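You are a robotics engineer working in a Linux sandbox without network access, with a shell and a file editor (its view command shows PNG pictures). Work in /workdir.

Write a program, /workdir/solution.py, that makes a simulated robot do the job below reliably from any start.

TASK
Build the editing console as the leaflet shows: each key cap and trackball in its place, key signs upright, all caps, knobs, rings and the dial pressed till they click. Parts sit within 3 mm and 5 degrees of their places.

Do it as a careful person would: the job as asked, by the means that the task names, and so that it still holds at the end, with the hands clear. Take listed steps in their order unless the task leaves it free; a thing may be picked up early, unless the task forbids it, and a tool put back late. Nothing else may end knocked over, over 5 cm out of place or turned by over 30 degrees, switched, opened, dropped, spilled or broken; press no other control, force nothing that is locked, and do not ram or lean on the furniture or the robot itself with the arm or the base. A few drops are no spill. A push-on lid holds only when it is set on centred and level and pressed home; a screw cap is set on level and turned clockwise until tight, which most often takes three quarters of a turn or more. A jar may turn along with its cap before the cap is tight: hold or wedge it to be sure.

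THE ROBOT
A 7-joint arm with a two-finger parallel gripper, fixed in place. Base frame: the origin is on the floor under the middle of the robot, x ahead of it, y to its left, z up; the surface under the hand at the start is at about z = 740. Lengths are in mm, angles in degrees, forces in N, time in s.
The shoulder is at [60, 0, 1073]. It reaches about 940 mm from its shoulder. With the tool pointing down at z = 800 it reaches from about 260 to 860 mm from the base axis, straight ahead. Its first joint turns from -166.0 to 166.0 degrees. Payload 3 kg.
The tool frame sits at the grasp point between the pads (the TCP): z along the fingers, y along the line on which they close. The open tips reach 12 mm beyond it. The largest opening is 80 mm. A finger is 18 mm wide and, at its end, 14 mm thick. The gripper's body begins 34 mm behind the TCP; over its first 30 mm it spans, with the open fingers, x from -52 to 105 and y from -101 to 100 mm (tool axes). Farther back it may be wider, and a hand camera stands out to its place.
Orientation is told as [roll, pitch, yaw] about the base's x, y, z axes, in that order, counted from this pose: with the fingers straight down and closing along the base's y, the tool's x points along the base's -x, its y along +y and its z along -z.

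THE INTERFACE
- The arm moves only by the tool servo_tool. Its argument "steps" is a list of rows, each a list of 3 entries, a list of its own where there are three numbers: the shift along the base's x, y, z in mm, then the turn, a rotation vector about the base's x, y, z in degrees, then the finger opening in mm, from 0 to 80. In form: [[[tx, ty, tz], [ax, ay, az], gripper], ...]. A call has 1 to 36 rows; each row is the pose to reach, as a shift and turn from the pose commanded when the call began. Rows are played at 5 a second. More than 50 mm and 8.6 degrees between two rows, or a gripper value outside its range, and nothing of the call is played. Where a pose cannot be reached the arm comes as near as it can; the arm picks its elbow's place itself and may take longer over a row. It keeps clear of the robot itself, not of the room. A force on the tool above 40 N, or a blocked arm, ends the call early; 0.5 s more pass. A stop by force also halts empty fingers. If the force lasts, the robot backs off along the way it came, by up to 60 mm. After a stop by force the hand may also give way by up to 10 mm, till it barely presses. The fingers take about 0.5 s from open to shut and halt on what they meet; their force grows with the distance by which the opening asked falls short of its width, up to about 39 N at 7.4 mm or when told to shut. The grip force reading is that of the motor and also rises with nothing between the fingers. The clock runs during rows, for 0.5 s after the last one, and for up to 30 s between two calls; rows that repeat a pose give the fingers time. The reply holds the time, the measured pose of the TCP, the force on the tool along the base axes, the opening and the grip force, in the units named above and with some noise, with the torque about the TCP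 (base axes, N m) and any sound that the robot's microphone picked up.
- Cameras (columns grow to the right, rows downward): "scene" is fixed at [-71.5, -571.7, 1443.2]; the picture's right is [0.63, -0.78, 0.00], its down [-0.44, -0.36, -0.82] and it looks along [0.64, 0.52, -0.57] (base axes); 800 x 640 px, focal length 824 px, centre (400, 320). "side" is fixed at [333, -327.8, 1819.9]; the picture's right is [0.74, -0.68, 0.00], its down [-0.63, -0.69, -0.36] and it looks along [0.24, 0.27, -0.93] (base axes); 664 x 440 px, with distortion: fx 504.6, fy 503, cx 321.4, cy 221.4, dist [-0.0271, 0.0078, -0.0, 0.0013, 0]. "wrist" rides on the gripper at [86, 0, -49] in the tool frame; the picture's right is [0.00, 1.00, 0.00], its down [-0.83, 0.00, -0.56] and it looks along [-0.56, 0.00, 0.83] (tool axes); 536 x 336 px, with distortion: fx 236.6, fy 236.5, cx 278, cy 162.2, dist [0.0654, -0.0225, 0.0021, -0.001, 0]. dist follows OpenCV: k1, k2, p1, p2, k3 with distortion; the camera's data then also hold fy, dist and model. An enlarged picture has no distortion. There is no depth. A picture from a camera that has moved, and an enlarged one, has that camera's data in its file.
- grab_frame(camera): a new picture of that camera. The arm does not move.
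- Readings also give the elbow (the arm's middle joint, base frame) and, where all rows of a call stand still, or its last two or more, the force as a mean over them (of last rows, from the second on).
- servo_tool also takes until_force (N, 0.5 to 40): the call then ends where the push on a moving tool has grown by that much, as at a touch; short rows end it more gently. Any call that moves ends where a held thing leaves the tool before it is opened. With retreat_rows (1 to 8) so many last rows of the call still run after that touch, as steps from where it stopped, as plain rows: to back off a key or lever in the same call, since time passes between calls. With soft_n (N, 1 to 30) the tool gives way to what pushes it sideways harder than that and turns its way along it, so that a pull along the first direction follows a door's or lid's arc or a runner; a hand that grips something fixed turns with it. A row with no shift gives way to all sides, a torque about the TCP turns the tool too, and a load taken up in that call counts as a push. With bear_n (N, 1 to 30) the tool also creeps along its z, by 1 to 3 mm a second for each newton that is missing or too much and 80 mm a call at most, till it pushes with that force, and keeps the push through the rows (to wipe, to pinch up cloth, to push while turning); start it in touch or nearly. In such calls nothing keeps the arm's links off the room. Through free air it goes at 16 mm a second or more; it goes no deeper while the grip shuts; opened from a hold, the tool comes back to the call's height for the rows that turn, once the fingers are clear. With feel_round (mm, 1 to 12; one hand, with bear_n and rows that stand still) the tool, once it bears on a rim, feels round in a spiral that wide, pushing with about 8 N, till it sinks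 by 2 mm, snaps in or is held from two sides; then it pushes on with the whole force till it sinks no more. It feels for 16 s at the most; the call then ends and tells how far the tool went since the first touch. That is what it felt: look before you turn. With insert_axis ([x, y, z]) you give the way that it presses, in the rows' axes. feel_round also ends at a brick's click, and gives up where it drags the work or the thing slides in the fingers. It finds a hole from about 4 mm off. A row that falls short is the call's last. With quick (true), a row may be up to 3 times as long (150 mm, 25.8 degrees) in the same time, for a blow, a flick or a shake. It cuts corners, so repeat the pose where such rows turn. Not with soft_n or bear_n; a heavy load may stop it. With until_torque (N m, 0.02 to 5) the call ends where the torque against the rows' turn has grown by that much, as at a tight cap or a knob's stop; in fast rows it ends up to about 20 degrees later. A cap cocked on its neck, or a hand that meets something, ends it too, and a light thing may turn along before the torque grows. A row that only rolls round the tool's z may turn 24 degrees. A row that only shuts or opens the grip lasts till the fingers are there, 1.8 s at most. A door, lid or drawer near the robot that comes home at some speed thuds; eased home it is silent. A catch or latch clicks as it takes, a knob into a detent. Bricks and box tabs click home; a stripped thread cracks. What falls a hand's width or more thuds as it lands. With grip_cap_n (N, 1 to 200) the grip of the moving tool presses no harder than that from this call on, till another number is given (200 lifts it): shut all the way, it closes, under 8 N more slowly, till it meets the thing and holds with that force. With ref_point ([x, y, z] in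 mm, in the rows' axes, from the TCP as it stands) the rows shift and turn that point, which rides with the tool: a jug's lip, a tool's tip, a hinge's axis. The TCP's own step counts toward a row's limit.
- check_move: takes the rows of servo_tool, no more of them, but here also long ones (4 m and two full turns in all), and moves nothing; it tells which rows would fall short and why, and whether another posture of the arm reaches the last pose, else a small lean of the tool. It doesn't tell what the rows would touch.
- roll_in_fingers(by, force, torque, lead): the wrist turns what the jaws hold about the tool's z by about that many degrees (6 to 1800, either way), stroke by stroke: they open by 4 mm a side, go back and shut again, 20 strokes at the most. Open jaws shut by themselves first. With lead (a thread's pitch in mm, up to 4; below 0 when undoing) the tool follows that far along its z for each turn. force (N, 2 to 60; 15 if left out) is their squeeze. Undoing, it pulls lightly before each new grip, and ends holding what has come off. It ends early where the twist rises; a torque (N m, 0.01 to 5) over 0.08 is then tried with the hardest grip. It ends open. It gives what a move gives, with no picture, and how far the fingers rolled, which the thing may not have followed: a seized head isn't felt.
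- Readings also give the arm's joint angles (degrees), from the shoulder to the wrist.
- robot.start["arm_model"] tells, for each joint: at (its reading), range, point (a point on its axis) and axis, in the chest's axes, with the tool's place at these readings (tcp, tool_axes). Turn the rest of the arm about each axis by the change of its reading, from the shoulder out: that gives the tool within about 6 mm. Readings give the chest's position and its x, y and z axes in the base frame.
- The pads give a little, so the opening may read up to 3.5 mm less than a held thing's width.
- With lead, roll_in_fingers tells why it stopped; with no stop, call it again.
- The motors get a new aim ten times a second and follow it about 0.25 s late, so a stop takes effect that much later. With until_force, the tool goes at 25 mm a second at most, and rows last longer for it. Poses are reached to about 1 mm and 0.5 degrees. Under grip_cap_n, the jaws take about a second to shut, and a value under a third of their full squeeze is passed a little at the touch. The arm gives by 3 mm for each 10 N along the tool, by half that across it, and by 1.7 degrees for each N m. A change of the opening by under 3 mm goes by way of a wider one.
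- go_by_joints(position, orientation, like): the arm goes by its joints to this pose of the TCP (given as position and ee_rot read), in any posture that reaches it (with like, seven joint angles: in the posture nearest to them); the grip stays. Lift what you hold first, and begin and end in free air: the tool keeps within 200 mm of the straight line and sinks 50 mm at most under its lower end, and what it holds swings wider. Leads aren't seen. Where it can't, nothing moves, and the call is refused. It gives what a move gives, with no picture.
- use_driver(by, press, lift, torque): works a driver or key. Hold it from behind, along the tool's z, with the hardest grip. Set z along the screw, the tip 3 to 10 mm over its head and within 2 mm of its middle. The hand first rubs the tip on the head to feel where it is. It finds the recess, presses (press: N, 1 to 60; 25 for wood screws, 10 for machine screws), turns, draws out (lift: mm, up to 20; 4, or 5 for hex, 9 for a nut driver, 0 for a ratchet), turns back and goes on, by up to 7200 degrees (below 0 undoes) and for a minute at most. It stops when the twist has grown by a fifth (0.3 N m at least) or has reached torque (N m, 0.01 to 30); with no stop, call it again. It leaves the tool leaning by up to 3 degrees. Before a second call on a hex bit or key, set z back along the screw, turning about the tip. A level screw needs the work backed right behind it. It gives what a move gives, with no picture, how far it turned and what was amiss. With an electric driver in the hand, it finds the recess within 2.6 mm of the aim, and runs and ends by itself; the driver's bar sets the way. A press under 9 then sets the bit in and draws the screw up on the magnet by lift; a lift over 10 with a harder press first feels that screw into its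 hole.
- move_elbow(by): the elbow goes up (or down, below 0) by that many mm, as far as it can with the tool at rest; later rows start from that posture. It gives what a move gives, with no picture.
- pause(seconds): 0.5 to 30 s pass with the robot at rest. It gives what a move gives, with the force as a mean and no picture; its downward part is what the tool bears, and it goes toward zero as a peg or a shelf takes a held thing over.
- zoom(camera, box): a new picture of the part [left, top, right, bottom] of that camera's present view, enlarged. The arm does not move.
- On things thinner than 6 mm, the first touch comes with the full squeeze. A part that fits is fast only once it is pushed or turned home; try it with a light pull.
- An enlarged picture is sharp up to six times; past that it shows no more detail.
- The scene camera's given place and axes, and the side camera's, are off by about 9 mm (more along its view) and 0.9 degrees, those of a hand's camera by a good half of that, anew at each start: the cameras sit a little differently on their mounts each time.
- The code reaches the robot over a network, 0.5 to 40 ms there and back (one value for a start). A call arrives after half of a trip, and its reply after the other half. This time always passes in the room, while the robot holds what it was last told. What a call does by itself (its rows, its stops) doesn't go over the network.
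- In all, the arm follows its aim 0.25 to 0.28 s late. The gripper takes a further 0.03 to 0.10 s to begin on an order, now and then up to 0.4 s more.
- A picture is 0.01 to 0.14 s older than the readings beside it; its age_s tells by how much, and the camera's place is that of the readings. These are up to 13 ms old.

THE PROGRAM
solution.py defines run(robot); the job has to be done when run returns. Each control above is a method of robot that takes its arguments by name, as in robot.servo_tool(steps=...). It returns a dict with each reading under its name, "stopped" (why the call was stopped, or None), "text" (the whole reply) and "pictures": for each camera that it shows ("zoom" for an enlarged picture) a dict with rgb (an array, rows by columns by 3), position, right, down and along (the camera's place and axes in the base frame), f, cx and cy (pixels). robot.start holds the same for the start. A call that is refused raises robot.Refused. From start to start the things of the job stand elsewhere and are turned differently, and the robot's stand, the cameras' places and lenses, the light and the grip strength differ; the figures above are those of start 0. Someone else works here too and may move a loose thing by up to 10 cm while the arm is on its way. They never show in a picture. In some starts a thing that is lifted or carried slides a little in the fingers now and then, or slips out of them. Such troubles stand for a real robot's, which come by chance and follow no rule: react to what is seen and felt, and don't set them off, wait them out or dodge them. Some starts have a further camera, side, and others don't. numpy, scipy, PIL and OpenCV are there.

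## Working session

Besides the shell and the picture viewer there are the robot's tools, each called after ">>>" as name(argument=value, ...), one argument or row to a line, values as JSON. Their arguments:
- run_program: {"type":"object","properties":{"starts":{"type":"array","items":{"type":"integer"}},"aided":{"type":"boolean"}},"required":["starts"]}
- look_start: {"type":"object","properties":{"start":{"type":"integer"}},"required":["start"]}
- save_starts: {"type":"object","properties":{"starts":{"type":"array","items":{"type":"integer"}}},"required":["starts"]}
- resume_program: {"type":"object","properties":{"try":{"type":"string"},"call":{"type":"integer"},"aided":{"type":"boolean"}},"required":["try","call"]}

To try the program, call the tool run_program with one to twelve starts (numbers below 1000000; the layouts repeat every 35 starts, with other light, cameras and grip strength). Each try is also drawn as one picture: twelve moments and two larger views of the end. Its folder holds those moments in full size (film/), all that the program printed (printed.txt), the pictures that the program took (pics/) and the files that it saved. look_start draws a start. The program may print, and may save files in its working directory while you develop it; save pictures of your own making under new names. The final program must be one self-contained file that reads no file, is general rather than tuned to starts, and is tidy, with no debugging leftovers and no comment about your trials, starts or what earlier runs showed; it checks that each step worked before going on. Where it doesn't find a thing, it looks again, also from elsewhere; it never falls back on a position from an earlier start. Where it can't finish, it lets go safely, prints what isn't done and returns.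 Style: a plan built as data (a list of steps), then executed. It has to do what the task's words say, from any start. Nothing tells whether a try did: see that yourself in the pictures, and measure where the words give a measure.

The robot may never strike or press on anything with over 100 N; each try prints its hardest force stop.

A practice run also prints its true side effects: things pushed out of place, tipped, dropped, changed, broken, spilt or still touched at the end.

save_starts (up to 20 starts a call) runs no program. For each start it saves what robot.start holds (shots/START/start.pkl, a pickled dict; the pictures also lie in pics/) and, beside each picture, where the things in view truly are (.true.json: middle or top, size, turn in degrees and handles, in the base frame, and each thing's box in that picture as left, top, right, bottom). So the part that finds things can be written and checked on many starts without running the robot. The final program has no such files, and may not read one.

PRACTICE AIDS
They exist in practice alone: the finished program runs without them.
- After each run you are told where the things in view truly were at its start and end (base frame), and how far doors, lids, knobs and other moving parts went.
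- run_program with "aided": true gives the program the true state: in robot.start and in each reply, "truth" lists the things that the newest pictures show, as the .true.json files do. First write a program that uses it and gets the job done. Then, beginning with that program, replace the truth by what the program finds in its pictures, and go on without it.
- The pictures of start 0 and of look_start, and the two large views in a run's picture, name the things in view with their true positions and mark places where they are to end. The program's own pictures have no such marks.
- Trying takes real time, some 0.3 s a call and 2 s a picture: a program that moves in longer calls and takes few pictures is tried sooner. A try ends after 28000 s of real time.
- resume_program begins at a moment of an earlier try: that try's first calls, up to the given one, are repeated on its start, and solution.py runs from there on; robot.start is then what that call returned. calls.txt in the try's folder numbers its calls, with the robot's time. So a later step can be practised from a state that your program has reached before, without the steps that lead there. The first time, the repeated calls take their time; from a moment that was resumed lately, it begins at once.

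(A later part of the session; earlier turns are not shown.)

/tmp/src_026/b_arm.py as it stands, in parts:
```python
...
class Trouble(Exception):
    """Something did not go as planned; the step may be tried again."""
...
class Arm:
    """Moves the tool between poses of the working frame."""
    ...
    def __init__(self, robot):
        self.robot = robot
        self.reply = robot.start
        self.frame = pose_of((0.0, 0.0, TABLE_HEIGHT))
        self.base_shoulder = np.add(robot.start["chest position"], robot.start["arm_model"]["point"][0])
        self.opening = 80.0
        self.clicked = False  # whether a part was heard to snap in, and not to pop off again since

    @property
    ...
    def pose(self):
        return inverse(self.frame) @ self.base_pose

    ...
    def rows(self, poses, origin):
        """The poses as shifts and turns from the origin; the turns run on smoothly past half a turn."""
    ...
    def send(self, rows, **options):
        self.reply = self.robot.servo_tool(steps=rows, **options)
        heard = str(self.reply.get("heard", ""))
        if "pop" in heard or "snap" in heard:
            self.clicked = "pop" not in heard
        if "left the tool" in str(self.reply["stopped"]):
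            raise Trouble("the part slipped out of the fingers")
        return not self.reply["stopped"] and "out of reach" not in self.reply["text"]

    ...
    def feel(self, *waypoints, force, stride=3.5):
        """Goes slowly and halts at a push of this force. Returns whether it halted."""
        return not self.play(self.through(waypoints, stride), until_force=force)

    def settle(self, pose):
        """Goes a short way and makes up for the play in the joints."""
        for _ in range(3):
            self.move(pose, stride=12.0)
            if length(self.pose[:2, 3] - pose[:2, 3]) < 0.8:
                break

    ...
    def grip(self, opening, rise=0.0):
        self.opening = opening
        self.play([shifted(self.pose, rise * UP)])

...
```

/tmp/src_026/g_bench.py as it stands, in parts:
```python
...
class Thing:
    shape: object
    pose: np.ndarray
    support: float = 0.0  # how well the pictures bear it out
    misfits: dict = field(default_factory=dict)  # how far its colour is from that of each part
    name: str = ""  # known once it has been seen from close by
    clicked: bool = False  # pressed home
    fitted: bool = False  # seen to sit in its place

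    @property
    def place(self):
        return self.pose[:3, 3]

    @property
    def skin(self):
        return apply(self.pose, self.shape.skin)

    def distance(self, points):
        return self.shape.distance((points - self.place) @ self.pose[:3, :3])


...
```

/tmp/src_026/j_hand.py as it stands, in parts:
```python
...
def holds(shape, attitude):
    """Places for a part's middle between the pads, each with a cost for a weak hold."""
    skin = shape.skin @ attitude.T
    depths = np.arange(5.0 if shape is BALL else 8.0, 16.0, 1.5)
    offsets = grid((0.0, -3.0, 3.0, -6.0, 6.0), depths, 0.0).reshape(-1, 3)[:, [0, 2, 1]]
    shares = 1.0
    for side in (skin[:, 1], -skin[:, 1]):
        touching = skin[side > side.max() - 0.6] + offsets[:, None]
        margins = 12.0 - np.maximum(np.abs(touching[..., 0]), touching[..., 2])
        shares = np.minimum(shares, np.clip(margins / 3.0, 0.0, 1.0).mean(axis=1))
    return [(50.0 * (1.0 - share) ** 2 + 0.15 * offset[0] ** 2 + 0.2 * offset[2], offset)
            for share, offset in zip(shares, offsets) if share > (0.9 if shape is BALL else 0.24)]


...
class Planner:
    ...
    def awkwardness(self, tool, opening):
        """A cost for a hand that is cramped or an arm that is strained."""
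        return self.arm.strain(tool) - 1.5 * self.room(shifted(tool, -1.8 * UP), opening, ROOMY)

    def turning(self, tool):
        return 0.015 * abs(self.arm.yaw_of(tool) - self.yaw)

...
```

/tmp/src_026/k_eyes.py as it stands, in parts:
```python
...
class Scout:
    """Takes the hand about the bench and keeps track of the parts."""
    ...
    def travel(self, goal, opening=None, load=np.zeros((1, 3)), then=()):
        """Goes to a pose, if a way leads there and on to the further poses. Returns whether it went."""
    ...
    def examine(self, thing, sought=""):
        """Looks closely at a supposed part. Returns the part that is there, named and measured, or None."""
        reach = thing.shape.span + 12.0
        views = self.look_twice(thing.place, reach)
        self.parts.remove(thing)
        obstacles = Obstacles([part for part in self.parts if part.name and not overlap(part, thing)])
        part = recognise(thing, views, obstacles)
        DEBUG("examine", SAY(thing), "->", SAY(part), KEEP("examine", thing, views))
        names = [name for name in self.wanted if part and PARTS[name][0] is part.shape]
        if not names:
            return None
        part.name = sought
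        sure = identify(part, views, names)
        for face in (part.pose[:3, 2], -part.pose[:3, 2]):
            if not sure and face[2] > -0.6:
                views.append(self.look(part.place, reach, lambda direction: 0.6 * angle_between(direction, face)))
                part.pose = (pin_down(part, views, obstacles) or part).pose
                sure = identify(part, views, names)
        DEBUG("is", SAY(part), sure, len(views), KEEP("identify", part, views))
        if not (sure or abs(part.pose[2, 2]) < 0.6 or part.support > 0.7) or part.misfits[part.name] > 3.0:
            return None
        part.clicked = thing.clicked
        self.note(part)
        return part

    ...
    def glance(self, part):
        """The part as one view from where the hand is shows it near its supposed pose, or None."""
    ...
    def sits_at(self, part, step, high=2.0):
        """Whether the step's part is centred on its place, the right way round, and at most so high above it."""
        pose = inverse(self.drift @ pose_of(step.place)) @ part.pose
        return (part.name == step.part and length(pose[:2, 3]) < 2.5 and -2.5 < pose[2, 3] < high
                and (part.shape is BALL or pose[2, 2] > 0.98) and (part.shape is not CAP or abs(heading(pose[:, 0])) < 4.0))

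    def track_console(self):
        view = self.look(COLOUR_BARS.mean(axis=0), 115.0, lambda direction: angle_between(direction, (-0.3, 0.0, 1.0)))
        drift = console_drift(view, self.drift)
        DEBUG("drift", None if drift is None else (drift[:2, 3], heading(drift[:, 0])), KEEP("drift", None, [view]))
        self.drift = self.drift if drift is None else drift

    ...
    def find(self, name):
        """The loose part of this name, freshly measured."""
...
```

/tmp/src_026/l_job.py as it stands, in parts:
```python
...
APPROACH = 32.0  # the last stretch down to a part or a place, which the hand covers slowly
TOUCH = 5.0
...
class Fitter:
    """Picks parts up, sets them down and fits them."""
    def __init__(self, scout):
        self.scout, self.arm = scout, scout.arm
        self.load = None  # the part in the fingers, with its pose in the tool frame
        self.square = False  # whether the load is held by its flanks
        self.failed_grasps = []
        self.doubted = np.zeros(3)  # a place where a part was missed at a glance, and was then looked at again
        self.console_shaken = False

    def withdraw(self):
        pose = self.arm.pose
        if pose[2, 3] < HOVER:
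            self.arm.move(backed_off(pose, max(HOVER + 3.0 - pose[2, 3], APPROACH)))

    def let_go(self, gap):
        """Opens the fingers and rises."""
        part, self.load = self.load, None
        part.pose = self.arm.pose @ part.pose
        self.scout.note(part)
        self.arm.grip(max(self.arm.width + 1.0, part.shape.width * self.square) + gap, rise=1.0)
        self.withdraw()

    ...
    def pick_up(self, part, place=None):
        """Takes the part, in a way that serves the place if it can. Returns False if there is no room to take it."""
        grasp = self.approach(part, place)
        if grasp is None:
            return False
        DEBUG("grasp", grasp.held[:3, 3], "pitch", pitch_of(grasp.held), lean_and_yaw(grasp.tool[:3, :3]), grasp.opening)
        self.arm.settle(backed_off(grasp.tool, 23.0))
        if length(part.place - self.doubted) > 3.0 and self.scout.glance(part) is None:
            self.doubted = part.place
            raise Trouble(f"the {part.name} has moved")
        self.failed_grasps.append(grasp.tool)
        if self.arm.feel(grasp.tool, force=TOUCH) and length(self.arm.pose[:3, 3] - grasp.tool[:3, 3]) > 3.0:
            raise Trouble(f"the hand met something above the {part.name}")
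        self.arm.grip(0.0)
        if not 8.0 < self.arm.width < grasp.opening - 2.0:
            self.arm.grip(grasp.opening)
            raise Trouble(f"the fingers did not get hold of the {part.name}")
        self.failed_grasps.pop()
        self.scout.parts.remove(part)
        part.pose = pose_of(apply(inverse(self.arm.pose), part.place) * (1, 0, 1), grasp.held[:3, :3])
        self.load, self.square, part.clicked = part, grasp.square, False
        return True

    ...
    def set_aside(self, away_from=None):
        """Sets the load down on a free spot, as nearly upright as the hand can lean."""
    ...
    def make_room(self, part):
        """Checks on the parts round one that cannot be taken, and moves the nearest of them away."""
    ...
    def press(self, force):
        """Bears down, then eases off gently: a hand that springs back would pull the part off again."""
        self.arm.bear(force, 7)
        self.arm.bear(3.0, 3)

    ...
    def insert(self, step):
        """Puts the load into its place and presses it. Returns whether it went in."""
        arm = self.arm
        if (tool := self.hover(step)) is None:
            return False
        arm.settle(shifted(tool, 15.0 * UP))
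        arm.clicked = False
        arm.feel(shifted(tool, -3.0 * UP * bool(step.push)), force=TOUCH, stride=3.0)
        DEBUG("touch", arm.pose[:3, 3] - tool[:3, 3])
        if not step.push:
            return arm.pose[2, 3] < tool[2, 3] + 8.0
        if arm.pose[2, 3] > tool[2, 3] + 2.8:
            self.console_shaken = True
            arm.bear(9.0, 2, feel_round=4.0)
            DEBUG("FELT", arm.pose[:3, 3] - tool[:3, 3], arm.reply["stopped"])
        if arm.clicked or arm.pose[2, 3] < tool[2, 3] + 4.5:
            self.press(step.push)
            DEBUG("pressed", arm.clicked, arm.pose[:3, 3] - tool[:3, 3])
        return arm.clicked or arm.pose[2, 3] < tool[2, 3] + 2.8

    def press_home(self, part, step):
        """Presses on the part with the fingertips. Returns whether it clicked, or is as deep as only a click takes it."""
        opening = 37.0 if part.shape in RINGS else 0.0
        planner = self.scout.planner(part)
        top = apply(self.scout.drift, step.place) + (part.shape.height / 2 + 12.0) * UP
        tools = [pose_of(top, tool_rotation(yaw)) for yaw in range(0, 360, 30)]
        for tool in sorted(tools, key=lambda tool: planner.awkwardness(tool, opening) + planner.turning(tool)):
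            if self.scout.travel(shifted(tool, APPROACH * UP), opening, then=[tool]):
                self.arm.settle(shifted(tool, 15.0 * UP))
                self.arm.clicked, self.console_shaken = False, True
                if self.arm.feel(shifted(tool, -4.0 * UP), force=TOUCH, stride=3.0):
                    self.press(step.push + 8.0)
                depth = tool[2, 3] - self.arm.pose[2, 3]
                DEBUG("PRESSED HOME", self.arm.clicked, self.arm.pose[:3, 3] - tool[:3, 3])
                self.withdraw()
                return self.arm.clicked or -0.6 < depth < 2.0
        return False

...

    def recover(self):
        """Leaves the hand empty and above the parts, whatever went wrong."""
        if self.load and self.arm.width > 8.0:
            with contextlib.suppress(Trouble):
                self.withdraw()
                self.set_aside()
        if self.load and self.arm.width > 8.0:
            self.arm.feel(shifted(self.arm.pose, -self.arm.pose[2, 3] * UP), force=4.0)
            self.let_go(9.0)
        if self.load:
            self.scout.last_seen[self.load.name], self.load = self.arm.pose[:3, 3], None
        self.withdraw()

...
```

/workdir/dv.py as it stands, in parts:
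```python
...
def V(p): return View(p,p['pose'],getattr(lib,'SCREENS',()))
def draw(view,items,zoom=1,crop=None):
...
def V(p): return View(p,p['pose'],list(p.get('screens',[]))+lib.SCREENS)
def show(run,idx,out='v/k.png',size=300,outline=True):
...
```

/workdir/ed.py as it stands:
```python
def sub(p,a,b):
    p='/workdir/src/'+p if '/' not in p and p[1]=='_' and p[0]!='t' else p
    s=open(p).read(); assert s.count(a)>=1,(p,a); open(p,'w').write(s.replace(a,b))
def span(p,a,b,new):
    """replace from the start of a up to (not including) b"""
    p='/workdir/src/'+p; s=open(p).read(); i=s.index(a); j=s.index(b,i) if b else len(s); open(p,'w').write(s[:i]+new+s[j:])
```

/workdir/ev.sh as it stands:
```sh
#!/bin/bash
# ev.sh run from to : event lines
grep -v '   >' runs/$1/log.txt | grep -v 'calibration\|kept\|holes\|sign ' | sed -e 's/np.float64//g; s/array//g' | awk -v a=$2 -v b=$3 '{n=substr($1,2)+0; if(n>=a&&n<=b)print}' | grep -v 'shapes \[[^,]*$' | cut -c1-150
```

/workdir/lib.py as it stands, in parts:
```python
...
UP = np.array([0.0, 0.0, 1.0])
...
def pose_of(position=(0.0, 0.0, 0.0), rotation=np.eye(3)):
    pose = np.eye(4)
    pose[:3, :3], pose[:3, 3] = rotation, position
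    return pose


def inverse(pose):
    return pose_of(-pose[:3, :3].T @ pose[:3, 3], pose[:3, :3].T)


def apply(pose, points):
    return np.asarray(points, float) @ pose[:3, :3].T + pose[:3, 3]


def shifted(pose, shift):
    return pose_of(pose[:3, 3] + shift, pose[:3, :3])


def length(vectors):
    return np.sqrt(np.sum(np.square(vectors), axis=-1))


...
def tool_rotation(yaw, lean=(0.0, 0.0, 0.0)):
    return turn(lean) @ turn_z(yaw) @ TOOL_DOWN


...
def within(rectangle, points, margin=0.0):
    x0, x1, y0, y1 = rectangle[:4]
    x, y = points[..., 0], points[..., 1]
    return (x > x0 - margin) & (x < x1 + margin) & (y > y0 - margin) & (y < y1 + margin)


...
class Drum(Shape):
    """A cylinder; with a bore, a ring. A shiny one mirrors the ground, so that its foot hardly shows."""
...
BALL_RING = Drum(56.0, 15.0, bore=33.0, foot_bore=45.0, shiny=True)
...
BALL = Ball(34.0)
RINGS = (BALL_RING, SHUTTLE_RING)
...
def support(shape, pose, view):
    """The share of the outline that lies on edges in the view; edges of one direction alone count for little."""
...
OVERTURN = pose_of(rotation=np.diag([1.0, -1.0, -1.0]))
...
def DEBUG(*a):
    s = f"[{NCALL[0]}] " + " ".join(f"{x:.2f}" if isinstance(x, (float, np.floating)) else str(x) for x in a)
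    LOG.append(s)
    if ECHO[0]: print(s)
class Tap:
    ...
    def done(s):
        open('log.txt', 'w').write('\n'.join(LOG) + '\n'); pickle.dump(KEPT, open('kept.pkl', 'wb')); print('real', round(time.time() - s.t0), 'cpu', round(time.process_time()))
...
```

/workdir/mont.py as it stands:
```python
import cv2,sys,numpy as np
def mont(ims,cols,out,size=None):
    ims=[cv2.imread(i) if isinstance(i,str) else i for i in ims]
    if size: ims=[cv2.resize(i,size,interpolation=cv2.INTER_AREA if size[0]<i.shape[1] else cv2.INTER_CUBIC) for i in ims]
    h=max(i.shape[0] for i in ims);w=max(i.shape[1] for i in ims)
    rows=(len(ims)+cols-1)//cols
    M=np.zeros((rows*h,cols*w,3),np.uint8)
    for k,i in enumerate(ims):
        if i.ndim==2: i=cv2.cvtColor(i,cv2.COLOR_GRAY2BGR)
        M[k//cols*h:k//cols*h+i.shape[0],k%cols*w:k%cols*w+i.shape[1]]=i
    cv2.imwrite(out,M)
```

```bash
cd /workdir && python3 - <<'E'
from ed import *
sub('b_arm.py','''        self.clicked = False  # whether a part was heard to snap in, and not to pop off again since
''','''        self.clicks = 0  # how many parts were heard to snap in, less those heard to pop off again
''')
sub('b_arm.py','''        if "pop" in heard or "snap" in heard:
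            self.clicked = "pop" not in heard
''','''        self.clicks += heard.count("snap") - heard.count("pop")
''')
sub('g_bench.py','''    clicked: bool = False  # pressed home
''','')
sub('k_eyes.py','''        part.clicked = thing.clicked
''','')
sub('j_hand.py','''    return [(50.0 * (1.0 - share) ** 2 + 0.15 * offset[0] ** 2 + 0.2 * offset[2], offset)
            for share, offset in zip(shares, offsets) if share > (0.9 if shape is BALL else 0.24)]
''','''    weight = 300.0 if shape is BALL else 50.0
    return [(weight * (1.0 - share) ** 2 + 0.15 * offset[0] ** 2 + 0.2 * offset[2], offset)
            for share, offset in zip(shares, offsets) if share > 0.24]
''')
sub('l_job.py','''        self.console_shaken = False

    def withdraw''','''        self.console_shaken = False
        self.pressed = []  # the parts that have clicked into place, each with its step

    @property
    def clicked(self):
        """Whether there is a click for the part in work, besides one for each part before it."""
        return self.arm.clicks > len(self.pressed)

    def withdraw''')
sub('l_job.py','self.load, self.square, part.clicked = part, grasp.square, False','self.load, self.square = part, grasp.square')
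sub('l_job.py','''        arm.clicked = False
        arm.feel(''','''        arm.clicks = min(arm.clicks, len(self.pressed))
        arm.feel(''')
sub('l_job.py','if arm.clicked or','if self.clicked or')
sub('l_job.py','"pressed", arm.clicked','"pressed", self.clicked')
sub('l_job.py','return arm.clicked or','return self.clicked or')
span('l_job.py','    def press_home','    def recover','''    def press_on(self, part, step):
        """Presses on a part with the fingertips. Returns whether it is as deep as only a click takes it."""
        opening = 42.0 if part.shape in RINGS else 0.0
        planner = self.scout.planner(part)
        top = apply(self.scout.drift, step.place) + (part.shape.height / 2 + 12.0) * UP
        tools = [pose_of(top, tool_rotation(yaw)) for yaw in range(0, 360, 30)]
        for tool in sorted(tools, key=lambda tool: planner.awkwardness(tool, opening) + planner.turning(tool)):
            if self.scout.travel(shifted(tool, APPROACH * UP), opening, then=[tool]):
                self.arm.settle(shifted(tool, 15.0 * UP))
                self.console_shaken = True
                if self.arm.feel(shifted(tool, -4.0 * UP), force=TOUCH, stride=3.0):
                    self.press(step.push + 8.0)
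                depth = tool[2, 3] - self.arm.pose[2, 3]
                DEBUG("PRESSED HOME", step.part, self.clicked, self.arm.pose[:3, 3] - tool[:3, 3])
                self.withdraw()
                return -0.8 < depth < 2.0
        return False

    def press_home(self, part, step):
        """Presses a part that sits on its place. If it is home and a click is still missing, that is another part's."""
        if self.press_on(part, step):
            for other, its_step in sorted(self.pressed, key=lambda entry: length(entry[0].place - part.place)):
                if not self.clicked:
                    self.press_on(other, its_step)
            self.arm.clicks = len(self.pressed) + 1

    def attempt(self, step):
        """Brings a step nearer to its end. Returns whether it is done."""
        scout = self.scout
        if self.console_shaken:
            self.console_shaken = False
            scout.track_console()
        part = scout.find(step.part)
        if scout.sits_at(part, step, high=12.0 if step.push else 2.0):
            if step.push and not (self.clicked and scout.sits_at(part, step)):
                self.press_home(part, step)
                return False
        elif not self.pick_up(part, step.aim):
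            self.make_room(part)
            return False
        elif not self.insert(step):
            self.set_aside()
            return False
        else:
            self.let_go(5.0)
            part.pose = scout.drift @ pose_of(step.place)
            seen = scout.glance(part)
            self.console_shaken |= seen is None or length(seen.place - part.place) > (0.9 if step.push else 2.0)
            if not (seen and scout.sits_at(seen, step) and (self.clicked or not step.push)):
                return False
        part.pose, part.fitted = pose_of(step.place), True
        if step.push:
            self.pressed.append((part, step))
        return True

''')
open('t_drop.py','w').write(open('t_job.py').read()+'''
import random
_travel=Scout.travel; _send=Arm.send; DROP=[None]; _hover=Fitter.hover; DROPPED=set()
def hover(self,step):
    if not DROPPED: random.seed(int(self.arm.frame[0,3]*1000)); DROPPED.add(0)
    DROP[0]=step if step not in DROPPED and random.random()<(0.8 if 'ball' in step.part[-4:] else 0.4) else None
    DROPPED.add(step)
    try: return _hover(self,step)
    finally: DROP[0]=None
def send(self,rows,**o):
    if DROP[0] and len(rows)>5:
        k=random.randrange(2,len(rows)-1); rows=[list(r) for r in rows[:k+2]]
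        for r in rows[k:]: r[2]=min(80.,self.width+12)
        _send(self,rows,**o); DEBUG('DROP',DROP[0].part,self.pose[:3,3]); DROP[0]=None; self.grip(0.0)
        raise Trouble('the drop')
    return _send(self,rows,**o)
Fitter.hover=hover; Arm.send=send
''')
E
grep -n "clicked" src/*.py | cut -c1-140; python3 build.py t_drop.py
```

```text
src/l_job.py:22:        self.pressed = []  # the parts that have clicked into place, each with its step
src/l_job.py:25:    def clicked(self):
src/l_job.py:143:        if self.clicked or arm.pose[2, 3] < tool[2, 3] + 4.5:
src/l_job.py:145:            DEBUG("pressed", self.clicked, arm.pose[:3, 3] - tool[:3, 3])
src/l_job.py:146:        return self.clicked or arm.pose[2, 3] < tool[2, 3] + 2.8
src/l_job.py:161:                DEBUG("PRESSED HOME", step.part, self.clicked, self.arm.pose[:3, 3] - tool[:3, 3])
src/l_job.py:170:                if not self.clicked:
src/l_job.py:182:            if step.push and not (self.clicked and scout.sits_at(part, step)):
src/l_job.py:196:            if not (seen and scout.sits_at(seen, step) and (self.clicked or not step.push)):
```

>>> run_program(
  starts=[64,65,67,68,69,41],
)

```text
start 64: the program ran to its end; ended at 909 s after 703 calls; force stops 0; side effects: none; picture: runs/028_start64/film.png
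truly, at the start (base frame, mm): black trackball middle [586.0, -331.0, 766.0], turned 61.0 degrees; grey trackball middle [750.0, -409.0, 766.0], turned 84.0 degrees; white trackball middle [659.0, -353.0, 766.0], turned -119.0 degrees; green key cap middle [894.0, 253.0, 746.0], turned -96.0 degrees; red key cap middle [777.0, 24.0, 755.0], turned -159.0 degrees; yellow key cap middle [662.0, 111.0, 755.0], turned -59.0 degrees; blue key cap middle [737.0, 68.0, 755.0], turned 79.0 degrees; purple key cap middle [578.0, 158.0, 755.0], turned -35.0 degrees; brown key cap middle [847.0, 287.0, 746.0], turned -67.0 degrees; orange key cap middle [375.0, 116.0, 746.0], turned 157.0 degrees; white key cap middle [713.0, 112.0, 755.0], turned 35.0 degrees; teal key cap middle [735.0, -38.0, 755.0], turned -172.0 degrees; pink key cap middle [494.0, 285.0, 750.0], turned 106.0 degrees; silver ball ring middle [564.0, -451.0, 753.0], turned 56.0 degrees; silver ball ring middle [387.0, -246.0, 747.0], turned 7.0 degrees; silver ball ring middle [755.0, -308.0, 756.0], turned -148.0 degrees
truly, at the end (base frame, mm): black trackball middle [565.0, 36.0, 784.0], turned -102.0 degrees; grey trackball middle [565.0, -38.0, 784.0], turned 14.0 degrees; white trackball middle [565.0, -111.0, 784.0], turned -124.0 degrees; green key cap middle [684.0, 54.0, 788.0], turned -90.0 degrees; red key cap middle [684.0, 18.0, 788.0], turned -90.0 degrees; yellow key cap middle [684.0, -18.0, 788.0], turned -91.0 degrees; blue key cap middle [684.0, -54.0, 788.0], turned -90.0 degrees; purple key cap middle [685.0, -90.0, 787.0], turned -90.0 degrees; brown key cap middle [642.0, 54.0, 788.0], turned -89.0 degrees; orange key cap middle [642.0, 18.0, 788.0], turned -90.0 degrees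; white key cap middle [642.0, -18.0, 788.0], turned -90.0 degrees; teal key cap middle [642.0, -54.0, 788.0], turned -90.0 degrees; pink key cap middle [642.0, -90.0, 788.0], turned -90.0 degrees; silver ball ring middle [565.0, -112.0, 785.0], turned 58.0 degrees; silver ball ring middle [565.0, -38.0, 785.0], turned -22.0 degrees; silver ball ring middle [565.0, 36.0, 785.0], turned -149.0 degrees
The console is built.
[186] drop; [275] drop; [475] drop; [534] drop; [576] drop AGAIN=6 FELT=1 move_elbow=15
real 1549 cpu 108

start 65: the program ran to its end; ended at 1379 s after 1074 calls; force stops 0; side effects: none; picture: runs/028_start65/film.png
truly, at the start (base frame, mm): black trackball middle [583.0, -237.0, 766.0], turned 76.0 degrees; grey trackball middle [660.0, -222.0, 766.0], turned 178.0 degrees; white trackball middle [450.0, -230.0, 757.0], turned 161.0 degrees; green key cap middle [737.0, -50.0, 755.0], turned 12.0 degrees; red key cap middle [496.0, 305.0, 752.0], turned 65.0 degrees; yellow key cap middle [781.0, 58.0, 755.0], turned -87.0 degrees; blue key cap middle [651.0, 218.0, 755.0], turned -167.0 degrees; purple key cap middle [723.0, 165.0, 755.0], turned -134.0 degrees; brown key cap middle [749.0, 118.0, 755.0], turned 117.0 degrees; orange key cap middle [800.0, -58.0, 753.0], turned -119.0 degrees; white key cap middle [691.0, 221.0, 755.0], turned -162.0 degrees; teal key cap middle [489.0, 245.0, 750.0], turned 72.0 degrees; pink key cap middle [543.0, 175.0, 755.0], turned 9.0 degrees; silver ball ring middle [622.0, -363.0, 756.0], turned 75.0 degrees; silver ball ring middle [401.0, -332.0, 747.0], turned 48.0 degrees; silver ball ring middle [710.0, -297.0, 756.0], turned -97.0 degrees
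truly, at the end (base frame, mm): black trackball middle [567.0, 87.0, 784.0], turned 32.0 degrees; grey trackball middle [583.0, 209.0, 766.0], turned -38.0 degrees; white trackball middle [567.0, -60.0, 784.0], turned 154.0 degrees; green key cap middle [686.0, 105.0, 788.0], turned -90.0 degrees; red key cap middle [686.0, 69.0, 788.0], turned -90.0 degrees; yellow key cap middle [686.0, 33.0, 788.0], turned -90.0 degrees; blue key cap middle [686.0, -3.0, 788.0], turned -90.0 degrees; purple key cap middle [686.0, -39.0, 788.0], turned -90.0 degrees; brown key cap middle [644.0, 105.0, 788.0], turned -90.0 degrees; orange key cap middle [644.0, 69.0, 788.0], turned -90.0 degrees; white key cap middle [644.0, 33.0, 788.0], turned -90.0 degrees; teal key cap middle [644.0, -3.0, 788.0], turned -90.0 degrees; pink key cap middle [644.0, -39.0, 788.0], turned -90.0 degrees; silver ball ring middle [567.0, 87.0, 785.0], turned 81.0 degrees; silver ball ring middle [590.0, 211.0, 773.0], turned -71.0 degrees; silver ball ring middle [667.0, -203.0, 773.0], turned -115.0 degrees
Stopped: the ball ring was not found. Not fitted: ball ring, ball ring, shuttle ring, dial.
[69] drop; [122] drop; [216] drop; [256] drop; [289] purple cap has moved; [469] drop; [518] drop; [559] drop; [596] drop; [651] drop; [703] drop; [774] drop; [796] part slipped out of the fingers AGAIN=9 FELT=4 move_elbow=23
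real 2256 cpu 234

start 67: the program ran to its end; ended at 652 s after 495 calls; force stops 0; side effects: none; picture: runs/028_start67/film.png
truly, at the start (base frame, mm): black trackball middle [455.0, -167.0, 757.0], turned 136.0 degrees; grey trackball middle [472.0, -77.0, 757.0], turned -78.0 degrees; white trackball middle [692.0, -251.0, 766.0], turned -131.0 degrees; green key cap middle [485.0, 311.0, 746.0], turned 49.0 degrees; red key cap middle [480.0, -19.0, 746.0], turned -86.0 degrees; yellow key cap middle [878.0, 326.0, 746.0], turned 65.0 degrees; blue key cap middle [487.0, 211.0, 746.0], turned 108.0 degrees; purple key cap middle [824.0, 137.0, 755.0], turned -14.0 degrees; brown key cap middle [806.0, 272.0, 755.0], turned -77.0 degrees; orange key cap middle [489.0, 161.0, 746.0], turned 97.0 degrees; white key cap middle [611.0, 281.0, 755.0], turned -80.0 degrees; teal key cap middle [763.0, 287.0, 755.0], turned 5.0 degrees; pink key cap middle [625.0, 187.0, 755.0], turned -8.0 degrees; silver ball ring middle [594.0, -395.0, 753.0], turned 91.0 degrees; silver ball ring middle [437.0, -344.0, 747.0], turned -8.0 degrees; silver ball ring middle [821.0, -349.0, 756.0], turned 15.0 degrees
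truly, at the end (base frame, mm): black trackball middle [455.0, -167.0, 757.0], turned 136.0 degrees; grey trackball middle [472.0, -77.0, 757.0], turned -78.0 degrees; white trackball middle [692.0, -251.0, 766.0], turned -131.0 degrees; green key cap middle [736.0, 105.0, 788.0], turned -90.0 degrees; red key cap middle [610.0, 12.0, 777.0], turned -96.0 degrees; yellow key cap middle [878.0, 326.0, 746.0], turned 65.0 degrees; blue key cap middle [487.0, 211.0, 746.0], turned 108.0 degrees; purple key cap middle [824.0, 137.0, 755.0], turned -14.0 degrees; brown key cap middle [806.0, 272.0, 755.0], turned -77.0 degrees; orange key cap middle [489.0, 161.0, 746.0], turned 97.0 degrees; white key cap middle [611.0, 281.0, 755.0], turned -80.0 degrees; teal key cap middle [763.0, 287.0, 755.0], turned 5.0 degrees; pink key cap middle [625.0, 187.0, 755.0], turned -8.0 degrees; silver ball ring middle [594.0, -395.0, 753.0], turned 91.0 degrees; silver ball ring middle [437.0, -344.0, 747.0], turned -8.0 degrees; silver ball ring middle [821.0, -349.0, 756.0], turned 15.0 degrees
Stopped: the red cap was not found. Not fitted: red cap, yellow cap, blue cap, purple cap, brown cap, orange cap, white cap, teal cap, pink cap, knob, knob, black ball, grey ball, white ball, ball ring, ball ring, ball ring, shuttle ring, dial.
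[67] drop; [79] green cap has moved; [129] drop FELT=1 move_elbow=18
real 942 cpu 141

start 68: the program ran to its end; ended at 1132 s after 873 calls; force stops 1, the hardest at 40 N; side effects: console ball grey is still touched; picture: runs/028_start68/film.png
truly, at the start (base frame, mm): black trackball middle [127.0, -731.0, 757.0], turned -52.0 degrees; grey trackball middle [262.0, -464.0, 757.0], turned -70.0 degrees; white trackball middle [209.0, -785.0, 757.0], turned -165.0 degrees; green key cap middle [625.0, -380.0, 755.0], turned -82.0 degrees; red key cap middle [680.0, -502.0, 755.0], turned -78.0 degrees; yellow key cap middle [758.0, -349.0, 755.0], turned 140.0 degrees; blue key cap middle [419.0, -209.0, 746.0], turned -98.0 degrees; purple key cap middle [422.0, -278.0, 746.0], turned -101.0 degrees; brown key cap middle [640.0, -210.0, 755.0], turned 142.0 degrees; orange key cap middle [607.0, -179.0, 755.0], turned -55.0 degrees; white key cap middle [577.0, -341.0, 755.0], turned -81.0 degrees; teal key cap middle [606.0, -540.0, 755.0], turned 169.0 degrees; pink key cap middle [334.0, -346.0, 746.0], turned 115.0 degrees; silver ball ring middle [191.0, -697.0, 756.0], turned 43.0 degrees; silver ball ring middle [258.0, -725.0, 756.0], turned -135.0 degrees; silver ball ring middle [375.0, -774.0, 756.0], turned -19.0 degrees
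truly, at the end (base frame, mm): black trackball middle [498.0, -375.0, 784.0], turned 18.0 degrees; grey trackball middle [26.0, -121.0, 157.0], turned 141.0 degrees; white trackball middle [209.0, -785.0, 757.0], turned -165.0 degrees; green key cap middle [595.0, -446.0, 788.0], turned -135.0 degrees; red key cap middle [569.0, -472.0, 788.0], turned -135.0 degrees; yellow key cap middle [544.0, -497.0, 788.0], turned -135.0 degrees; blue key cap middle [519.0, -523.0, 788.0], turned -135.0 degrees; purple key cap middle [493.0, -548.0, 788.0], turned -136.0 degrees; brown key cap middle [565.0, -417.0, 788.0], turned -135.0 degrees; orange key cap middle [540.0, -442.0, 788.0], turned -135.0 degrees; white key cap middle [514.0, -468.0, 788.0], turned -135.0 degrees; teal key cap middle [489.0, -493.0, 788.0], turned -136.0 degrees; pink key cap middle [463.0, -518.0, 788.0], turned -135.0 degrees; silver ball ring middle [191.0, -698.0, 756.0], turned 43.0 degrees; silver ball ring middle [258.0, -725.0, 756.0], turned -135.0 degrees; silver ball ring middle [376.0, -775.0, 756.0], turned -20.0 degrees
Stopped: the grey ball was not found. Not fitted: grey ball, white ball, ball ring, ball ring, ball ring, shuttle ring, dial.
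[66] drop; [102] drop; [157] drop; [200] drop; [242] purple cap has moved; [309] drop; [363] drop; [497] drop; [534] drop; [579] drop AGAIN=3 FELT=3 thud=1 move_elbow=24
real 1893 cpu 193

start 69: the program ran to its end; ended at 1327 s after 1032 calls; force stops 0; side effects: none; picture: runs/028_start69/film.png
truly, at the start (base frame, mm): black trackball middle [378.0, 326.0, 757.0], turned -46.0 degrees; grey trackball middle [766.0, 330.0, 757.0], turned -71.0 degrees; white trackball middle [465.0, 273.0, 757.0], turned 18.0 degrees; green key cap middle [445.0, 728.0, 755.0], turned -171.0 degrees; red key cap middle [151.0, 585.0, 746.0], turned 176.0 degrees; yellow key cap middle [304.0, 781.0, 755.0], turned 150.0 degrees; blue key cap middle [247.0, 642.0, 755.0], turned -105.0 degrees; purple key cap middle [278.0, 421.0, 746.0], turned 113.0 degrees; brown key cap middle [494.0, 631.0, 755.0], turned 74.0 degrees; orange key cap middle [263.0, 833.0, 755.0], turned 175.0 degrees; white key cap middle [270.0, 751.0, 755.0], turned 49.0 degrees; teal key cap middle [203.0, 474.0, 746.0], turned -76.0 degrees; pink key cap middle [82.0, 501.0, 746.0], turned -7.0 degrees; silver ball ring middle [649.0, 174.0, 747.0], turned 24.0 degrees; silver ball ring middle [617.0, 350.0, 756.0], turned 105.0 degrees; silver ball ring middle [678.0, 484.0, 756.0], turned -48.0 degrees
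truly, at the end (base frame, mm): black trackball middle [305.0, 570.0, 784.0], turned -40.0 degrees; grey trackball middle [357.0, 517.0, 784.0], turned -71.0 degrees; white trackball middle [409.0, 464.0, 784.0], turned 17.0 degrees; green key cap middle [376.0, 666.0, 788.0], turned -44.0 degrees; red key cap middle [401.0, 641.0, 788.0], turned -45.0 degrees; yellow key cap middle [427.0, 615.0, 788.0], turned -46.0 degrees; blue key cap middle [452.0, 590.0, 788.0], turned -45.0 degrees; purple key cap middle [478.0, 564.0, 788.0], turned -45.0 degrees; brown key cap middle [346.0, 637.0, 788.0], turned -44.0 degrees; orange key cap middle [372.0, 611.0, 788.0], turned -46.0 degrees; white key cap middle [397.0, 586.0, 788.0], turned -45.0 degrees; teal key cap middle [423.0, 560.0, 788.0], turned -45.0 degrees; pink key cap middle [448.0, 535.0, 788.0], turned -45.0 degrees; silver ball ring middle [305.0, 569.0, 785.0], turned 24.0 degrees; silver ball ring middle [357.0, 517.0, 785.0], turned 73.0 degrees; silver ball ring middle [409.0, 465.0, 785.0], turned -28.0 degrees
The console is built.
[95] drop; [165] drop; [234] drop; [630] drop; [679] drop; [735] drop; [815] drop; [865] drop; [919] drop; [970] drop; [1007] drop AGAIN=9 PRESSED HOME=1 move_elbow=18
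real 2162 cpu 212

start 41: the program ran to its end; ended at 1055 s after 834 calls; force stops 0; side effects: console ball grey on the floor; picture: runs/028_start41/film.png
truly, at the start (base frame, mm): black trackball middle [704.0, -336.0, 766.0], turned -88.0 degrees; grey trackball middle [664.0, -274.0, 766.0], turned 180.0 degrees; white trackball middle [562.0, -19.0, 757.0], turned 82.0 degrees; green key cap middle [695.0, 245.0, 755.0], turned -68.0 degrees; red key cap middle [884.0, 103.0, 755.0], turned 139.0 degrees; yellow key cap middle [828.0, 281.0, 755.0], turned 77.0 degrees; blue key cap middle [658.0, 166.0, 755.0], turned 21.0 degrees; purple key cap middle [595.0, 312.0, 751.0], turned 101.0 degrees; brown key cap middle [634.0, 336.0, 750.0], turned 159.0 degrees; orange key cap middle [875.0, -2.0, 755.0], turned 57.0 degrees; white key cap middle [618.0, 254.0, 755.0], turned 92.0 degrees; teal key cap middle [792.0, 240.0, 755.0], turned 37.0 degrees; pink key cap middle [502.0, 317.0, 746.0], turned -62.0 degrees; silver ball ring middle [652.0, -412.0, 747.0], turned 13.0 degrees; silver ball ring middle [470.0, -213.0, 747.0], turned 59.0 degrees; silver ball ring middle [788.0, -361.0, 756.0], turned 102.0 degrees
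truly, at the end (base frame, mm): black trackball middle [666.0, 87.0, 784.0], turned 63.0 degrees; grey trackball middle [209.0, -139.0, 17.0], turned -16.0 degrees; white trackball middle [562.0, -19.0, 757.0], turned 82.0 degrees; green key cap middle [786.0, 106.0, 788.0], turned -90.0 degrees; red key cap middle [786.0, 70.0, 788.0], turned -90.0 degrees; yellow key cap middle [786.0, 34.0, 788.0], turned -91.0 degrees; blue key cap middle [786.0, -2.0, 788.0], turned -90.0 degrees; purple key cap middle [786.0, -38.0, 788.0], turned -91.0 degrees; brown key cap middle [744.0, 105.0, 788.0], turned -90.0 degrees; orange key cap middle [744.0, 69.0, 788.0], turned -90.0 degrees; white key cap middle [744.0, 33.0, 788.0], turned -90.0 degrees; teal key cap middle [744.0, -3.0, 788.0], turned -90.0 degrees; pink key cap middle [744.0, -39.0, 788.0], turned -90.0 degrees; silver ball ring middle [652.0, -412.0, 747.0], turned 13.0 degrees; silver ball ring middle [463.0, -218.0, 747.0], turned 55.0 degrees; silver ball ring middle [788.0, -361.0, 756.0], turned 102.0 degrees
Stopped: the grey ball was not found. Not fitted: grey ball, white ball, ball ring, ball ring, ball ring, shuttle ring, dial.
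[67] drop; [159] drop; [232] part slipped out of the fingers; [262] purple cap has moved; [377] drop; [452] drop; [504] drop; [539] drop AGAIN=5 thud=1 move_elbow=15
real 1743 cpu 183
```

```bash
cd /workdir; for r in 64 65 68 69 41; do for n in $(grep "DROP.*ball \[" runs/028_start$r/log.txt | sed 's/\[\([0-9]*\)\].*/\1/'); do echo -n "$r: "; ./ev.sh 028_start$r $((n-14)) $n | grep "\] is " | tail -1 | cut -c1-48 | tr '\n' ' '; ./ev.sh 028_start$r $n $n | grep DROP | cut -c6- | tr '\n' ' '; ./ev.sh 028_start$r $n $((n+160)) | grep "\] is.* ball " | head -1 | cut -c1-50; echo; done; done | grep .; ./ev.sh 028_start65 700 900 | grep -v "examine\|shapes" | cut -c1-120
```

```text
64: [468] is <black ball [ -28.8 -251.    26. ] tilt  DROP black ball [-42.98  24.77 103.11] [508] is <black ball [  52.9 -188.9   26. ] tilt 0
64: [526] is <grey ball [ 136.2 -328.9   26. ] tilt   DROP grey ball [-44.79  40.97  85.71] [551] is <grey ball [-14.  -82.9  54. ] tilt 0 yaw
64: [569] is <white ball [  44.6 -272.8   26. ] tilt  DROP white ball [  14.91 -191.31  102.01] [584] is <white ball [  38.3 -252.8   26. ] tilt 0
65: [589] is <black ball [ -31.8 -206.3   26. ] tilt  DROP black ball [-39.49 -43.05  98.93] [625] is <black ball [ -35.4 -185.6   26. ] tilt 0
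65: [643] is <grey ball [  46.8 -176.9   26. ] tilt   DROP grey ball [-16.8  -29.64 102.33] [659] is <grey ball [ 0.3 -7.7 54.1] tilt 0 yaw -0
68: [527] is <black ball [ -58.2 -397.4   17. ] tilt  DROP black ball [-48.52  72.89  97.58] [552] is <black ball [-47.8 -31.3  43.5] tilt 0 ya
68: [572] is <grey ball [-151.1 -112.7   17. ] tilt   DROP grey ball [-46.33  44.82  98.68] [655] is <white ball [  37.9 -377.    17. ] tilt 0
69: [808] is <grey ball [ 110.3 -378.3   17. ] tilt   DROP grey ball [  76.2  -294.09  101.26] [824] is <grey ball [ 105.7 -376.8   17. ] tilt 0 
41: [497] is <black ball [ -10.4 -305.9   26. ] tilt  DROP black ball [-48.81 117.52 100.5 ] [516] is <black ball [-49.2  43.1  43.6] tilt 0 ya
41: [532] is <grey ball [ -50.3 -244.1   26. ] tilt   DROP grey ball [-47.66   1.82 100.4 ] [555] is <white ball [-153.2   11.3   17. ] tilt 0
[702] DROP ball ring [ 17.51 -55.03 101.03]
[703] TROUBLE the drop
[707] survey (-115.0, 70.0, -140.0, 140.0) 1 #166
[711] is <shuttle ring [ 141.6 -114.8   16. ] tilt 0 yaw 180 s=0.82 c=0.1> True 2 #168
[715] survey (70.0, 255.0, -140.0, 140.0) 2 #169
[720] survey (-115.0, 70.0, -420.0, -140.0) 3 #170
[725] survey (70.0, 255.0, -420.0, -140.0) 2 #171
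[729] survey (-300.0, -115.0, -140.0, 140.0) 0 #172
[734] survey (-300.0, -115.0, -420.0, -140.0) 3 #173
[739] is <ball ring [   7.5 -332.9   16.5] tilt 0 yaw 0 s=0.84 c=0.5> True 2 #175
[740] grasp [0. 0. 8.] pitch 0.00 (([0., 0., 0.]), (-59.99698452522808)) 65.00
[744] sees ball ring [-0.02  0.04  0.  ] 0.00 0.83 #176
[748] in hand [ 0.   -0.08  0.52] 0.0 s=0.78; [ 0.14 -0.08  0.39] 0.5 s=0.82;  #177
[752] touch [-0.12  1.26  3.61]
[753] FELT [-0.02 -0.04 -0.59] stopped in row 2: it sank and bears again, or is held from two sides; the commanded pose 
[755] pressed True [ 0.38 -0.64 -2.39]
[758] sees ball ring [ 0.17 -0.03  0.  ] 0.00 0.87 #178
[758] DONE ball ring
[760] drift (([0.11, 0.19]), (-0.025462459722583288)) #179
[766] is <ball ring [-213.9 -302.2    7.5] tilt 0 yaw -0 s=0.84 c=0.7> True 2 #181
[767] grasp [0. 0. 8.] pitch 0.00 (([-0.,  0.,  0.]), (-0.0011984767349559888)) 65.00
[770] sees ball ring [-0.1  -0.03  0.  ] 0.00 0.88 #182
[773] DROP ball ring [-49.33  43.05  97.23]
[774] TROUBLE the drop
[779] survey (-115.0, 70.0, -140.0, 140.0) 2 #183
[783] survey (-300.0, -115.0, -140.0, 140.0) 2 #184
[788] is <ball ring [-190.8   23.6    7.5] tilt 0 yaw -180 s=0.63 c=0.6> True 2 #186
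[790] grasp [0. 0. 8.] pitch 6.00 (([-0.,  6.,  0.]), (0.001233174112281795)) 65.00
[792] sees ball ring [-0.39 -0.32  0.  ] 0.00 0.67 #187
[796] TROUBLE the part slipped out of the fingers
[802] survey (-115.0, 70.0, -140.0, 140.0) 2 #188
[807] survey (-300.0, -115.0, -140.0, 140.0) 4 #189
[811] is <ball ring [-199.2   44.6    7.5] tilt 0 yaw 180 s=0.64 c=0.5> True 2 #191
[813] grasp [0. 0. 8.] pitch 0.00 (([-0.,  0.,  0.]), (29.994104503810917)) 65.00
[815] sees ball ring [ 0.12 -0.04  0.  ] 0.00 0.61 #192
[820] in hand [ 0.   -0.09  0.32] 0.0 s=0.52; [ 0.01 -0.11 -1.72] 3.5 s=0.48;  #193
[823] touch [ 0.01 -1.09  9.9 ]
[824] FELT [-3.89 -2.69  9.7 ] stopped in row 2: it sank and bears again, or is held from two sides; the commanded pose 
[825] aside [-45. 225.   9.] True ((2.0999250569652407e-09), 0.0, (0.0)) (([-0.,  0.,  0.]), (40.0))
[828] AGAIN ball ring
[830] drift (([0.22, 0.  ]), (-0.037395633566120974)) #194
[839] survey (-115.0, 70.0, 140.0, 420.0) 0 #196
[844] survey (-300.0, -115.0, 140.0, 420.0) 0 #197
[848] survey (-115.0, 70.0, -140.0, 140.0) 1 #198
[852] survey (-300.0, -115.0, -140.0, 140.0) 0 #199
[856] survey (70.0, 255.0, 140.0, 420.0) 0 #200
[860] survey (70.0, 255.0, -140.0, 140.0) 2 #201
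[867] survey (-115.0, 70.0, 400.0, 480.0) 0 #202
[872] survey (-300.0, -115.0, 420.0, 660.0) 0 #203
[876] survey (70.0, 255.0, 400.0, 480.0) 0 #204
[882] survey (-410.0, -300.0, 140.0, 420.0) 0 #205
[889] survey (-410.0, -300.0, -140.0, 140.0) 0 #206
[894] survey (255.0, 400.0, 270.0, 470.0) 0 #207
[898] survey (-115.0, 70.0, -420.0, -140.0) 0 #208
```

```bash
cd /workdir && python3 - <<'E'
from dv import *
show('028_start65',[186,191,181,175],size=190,outline=False)
K=pickle.load(open('runs/028_start65/kept.pkl','rb'))
for i in (186,191,181,175):
    n,k,w,vs=K[i]; views=[V(p) for p in vs]
    print(i,[[round(support(BALL_RING,p,v),2) for v in views] for p in (w[1],w[1]@OVERTURN)])
a=cv2.imread('v/k.png'); 
b=[cv2.imread(f'runs/028_start{r}/film.png')[600:,70:570] for r in (65,67)]
K=pickle.load(open('runs/028_start67/kept.pkl','rb'))
ims=[]
for n,k,w,vs in K:
    if k=='survey' and n>129 and within(w,np.array([-52,43,0.])):
        for p in vs: ims.append(cv2.resize(draw(V(p),[],2,crop=(np.array([-48,43,38.]),35)),(200,200)))
c=np.vstack([np.hstack(ims[:2]),np.hstack(ims[2:4])])
b=np.hstack(b+[c]); a=cv2.resize(a,(b.shape[1],a.shape[0]*b.shape[1]//a.shape[1]))
cv2.imwrite('v/k.png',np.vstack([a,b]))
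E
```

```text
186 [[0.63, 0.63], [0.63, 0.61]]
191 [[0.62, 0.63], [0.6, 0.64]]
181 [[0.75, 0.89], [0.46, 0.52]]
175 [[0.8, 0.87], [0.48, 0.52]]
```

View /workdir/v/k.png

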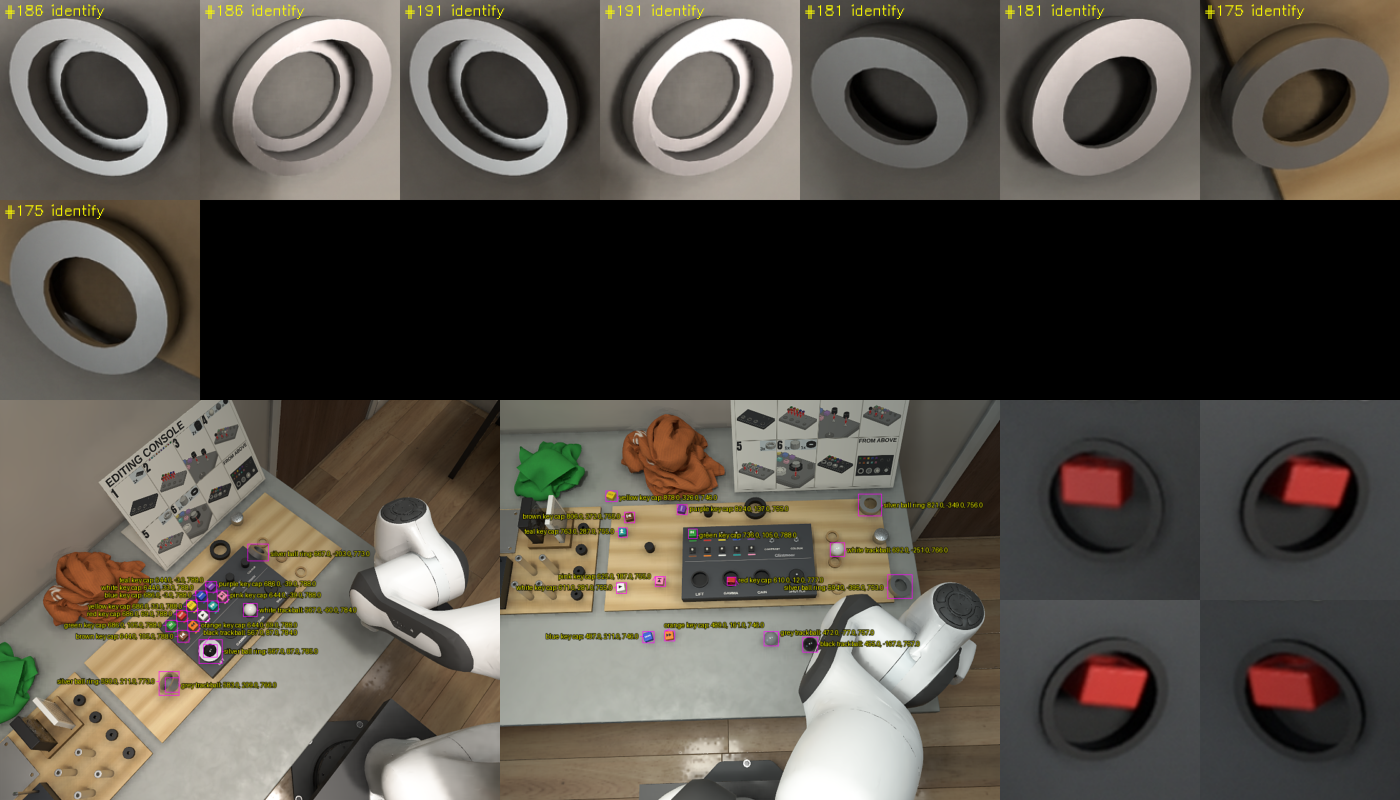

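```bash
cd /workdir && python3 - <<'E'
from dv import *
K=pickle.load(open('runs/028_start65/kept.pkl','rb'))
for i in (186,191):
    n,k,w,vs=K[i]; views=[V(p) for p in vs]
    print([(fb,round(np.mean([support(Drum(56.0,15.0,bore=33.0,foot_bore=fb,shiny=True),w[1]@OVERTURN,v) for v in views]),2).item()) for fb in np.arange(39,46,.5).tolist()])
ims=[]
P=apply(inverse(K[0][2][0]),[667,-203,773]); print(P)
for i,(n,k,w,vs) in enumerate(K):
    if k=='survey' and n>703 and within(w,P):
        print(i,n,w)
        for p in vs: ims.append(cv2.resize(draw(V(p),[],2,crop=(P,50)),(200,200)))
cv2.imwrite('v/k.png',np.hstack(ims[:2]+ims[-2:]))
K=pickle.load(open('runs/028_start67/kept.pkl','rb'))
P=apply(inverse(K[0][2][0]),[610,12,777]); print(P,[i for i,(n,k,w,vs) in enumerate(K) if k=='survey' and n>129 and within(w,P)])
E
```

```text
[(39.0, 0.58), (39.5, 0.58), (40.0, 0.58), (40.5, 0.58), (41.0, 0.57), (41.5, 0.57), (42.0, 0.61), (42.5, 0.69), (43.0, 0.78), (43.5, 0.83), (44.0, 0.81), (44.5, 0.73), (45.0, 0.62), (45.5, 0.54)]
[(39.0, 0.58), (39.5, 0.58), (40.0, 0.58), (40.5, 0.59), (41.0, 0.59), (41.5, 0.6), (42.0, 0.63), (42.5, 0.71), (43.0, 0.8), (43.5, 0.84), (44.0, 0.82), (44.5, 0.74), (45.0, 0.62), (45.5, 0.54)]
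[  51.96 -173.21   33.13]
170 720 (-115.0, 70.0, -420.0, -140.0)
208 898 (-115.0, 70.0, -420.0, -140.0)
238 1035 (-115.0, 70.0, -280.0, -140.0)
[-54.94  42.29  36.75] [28, 51]
```

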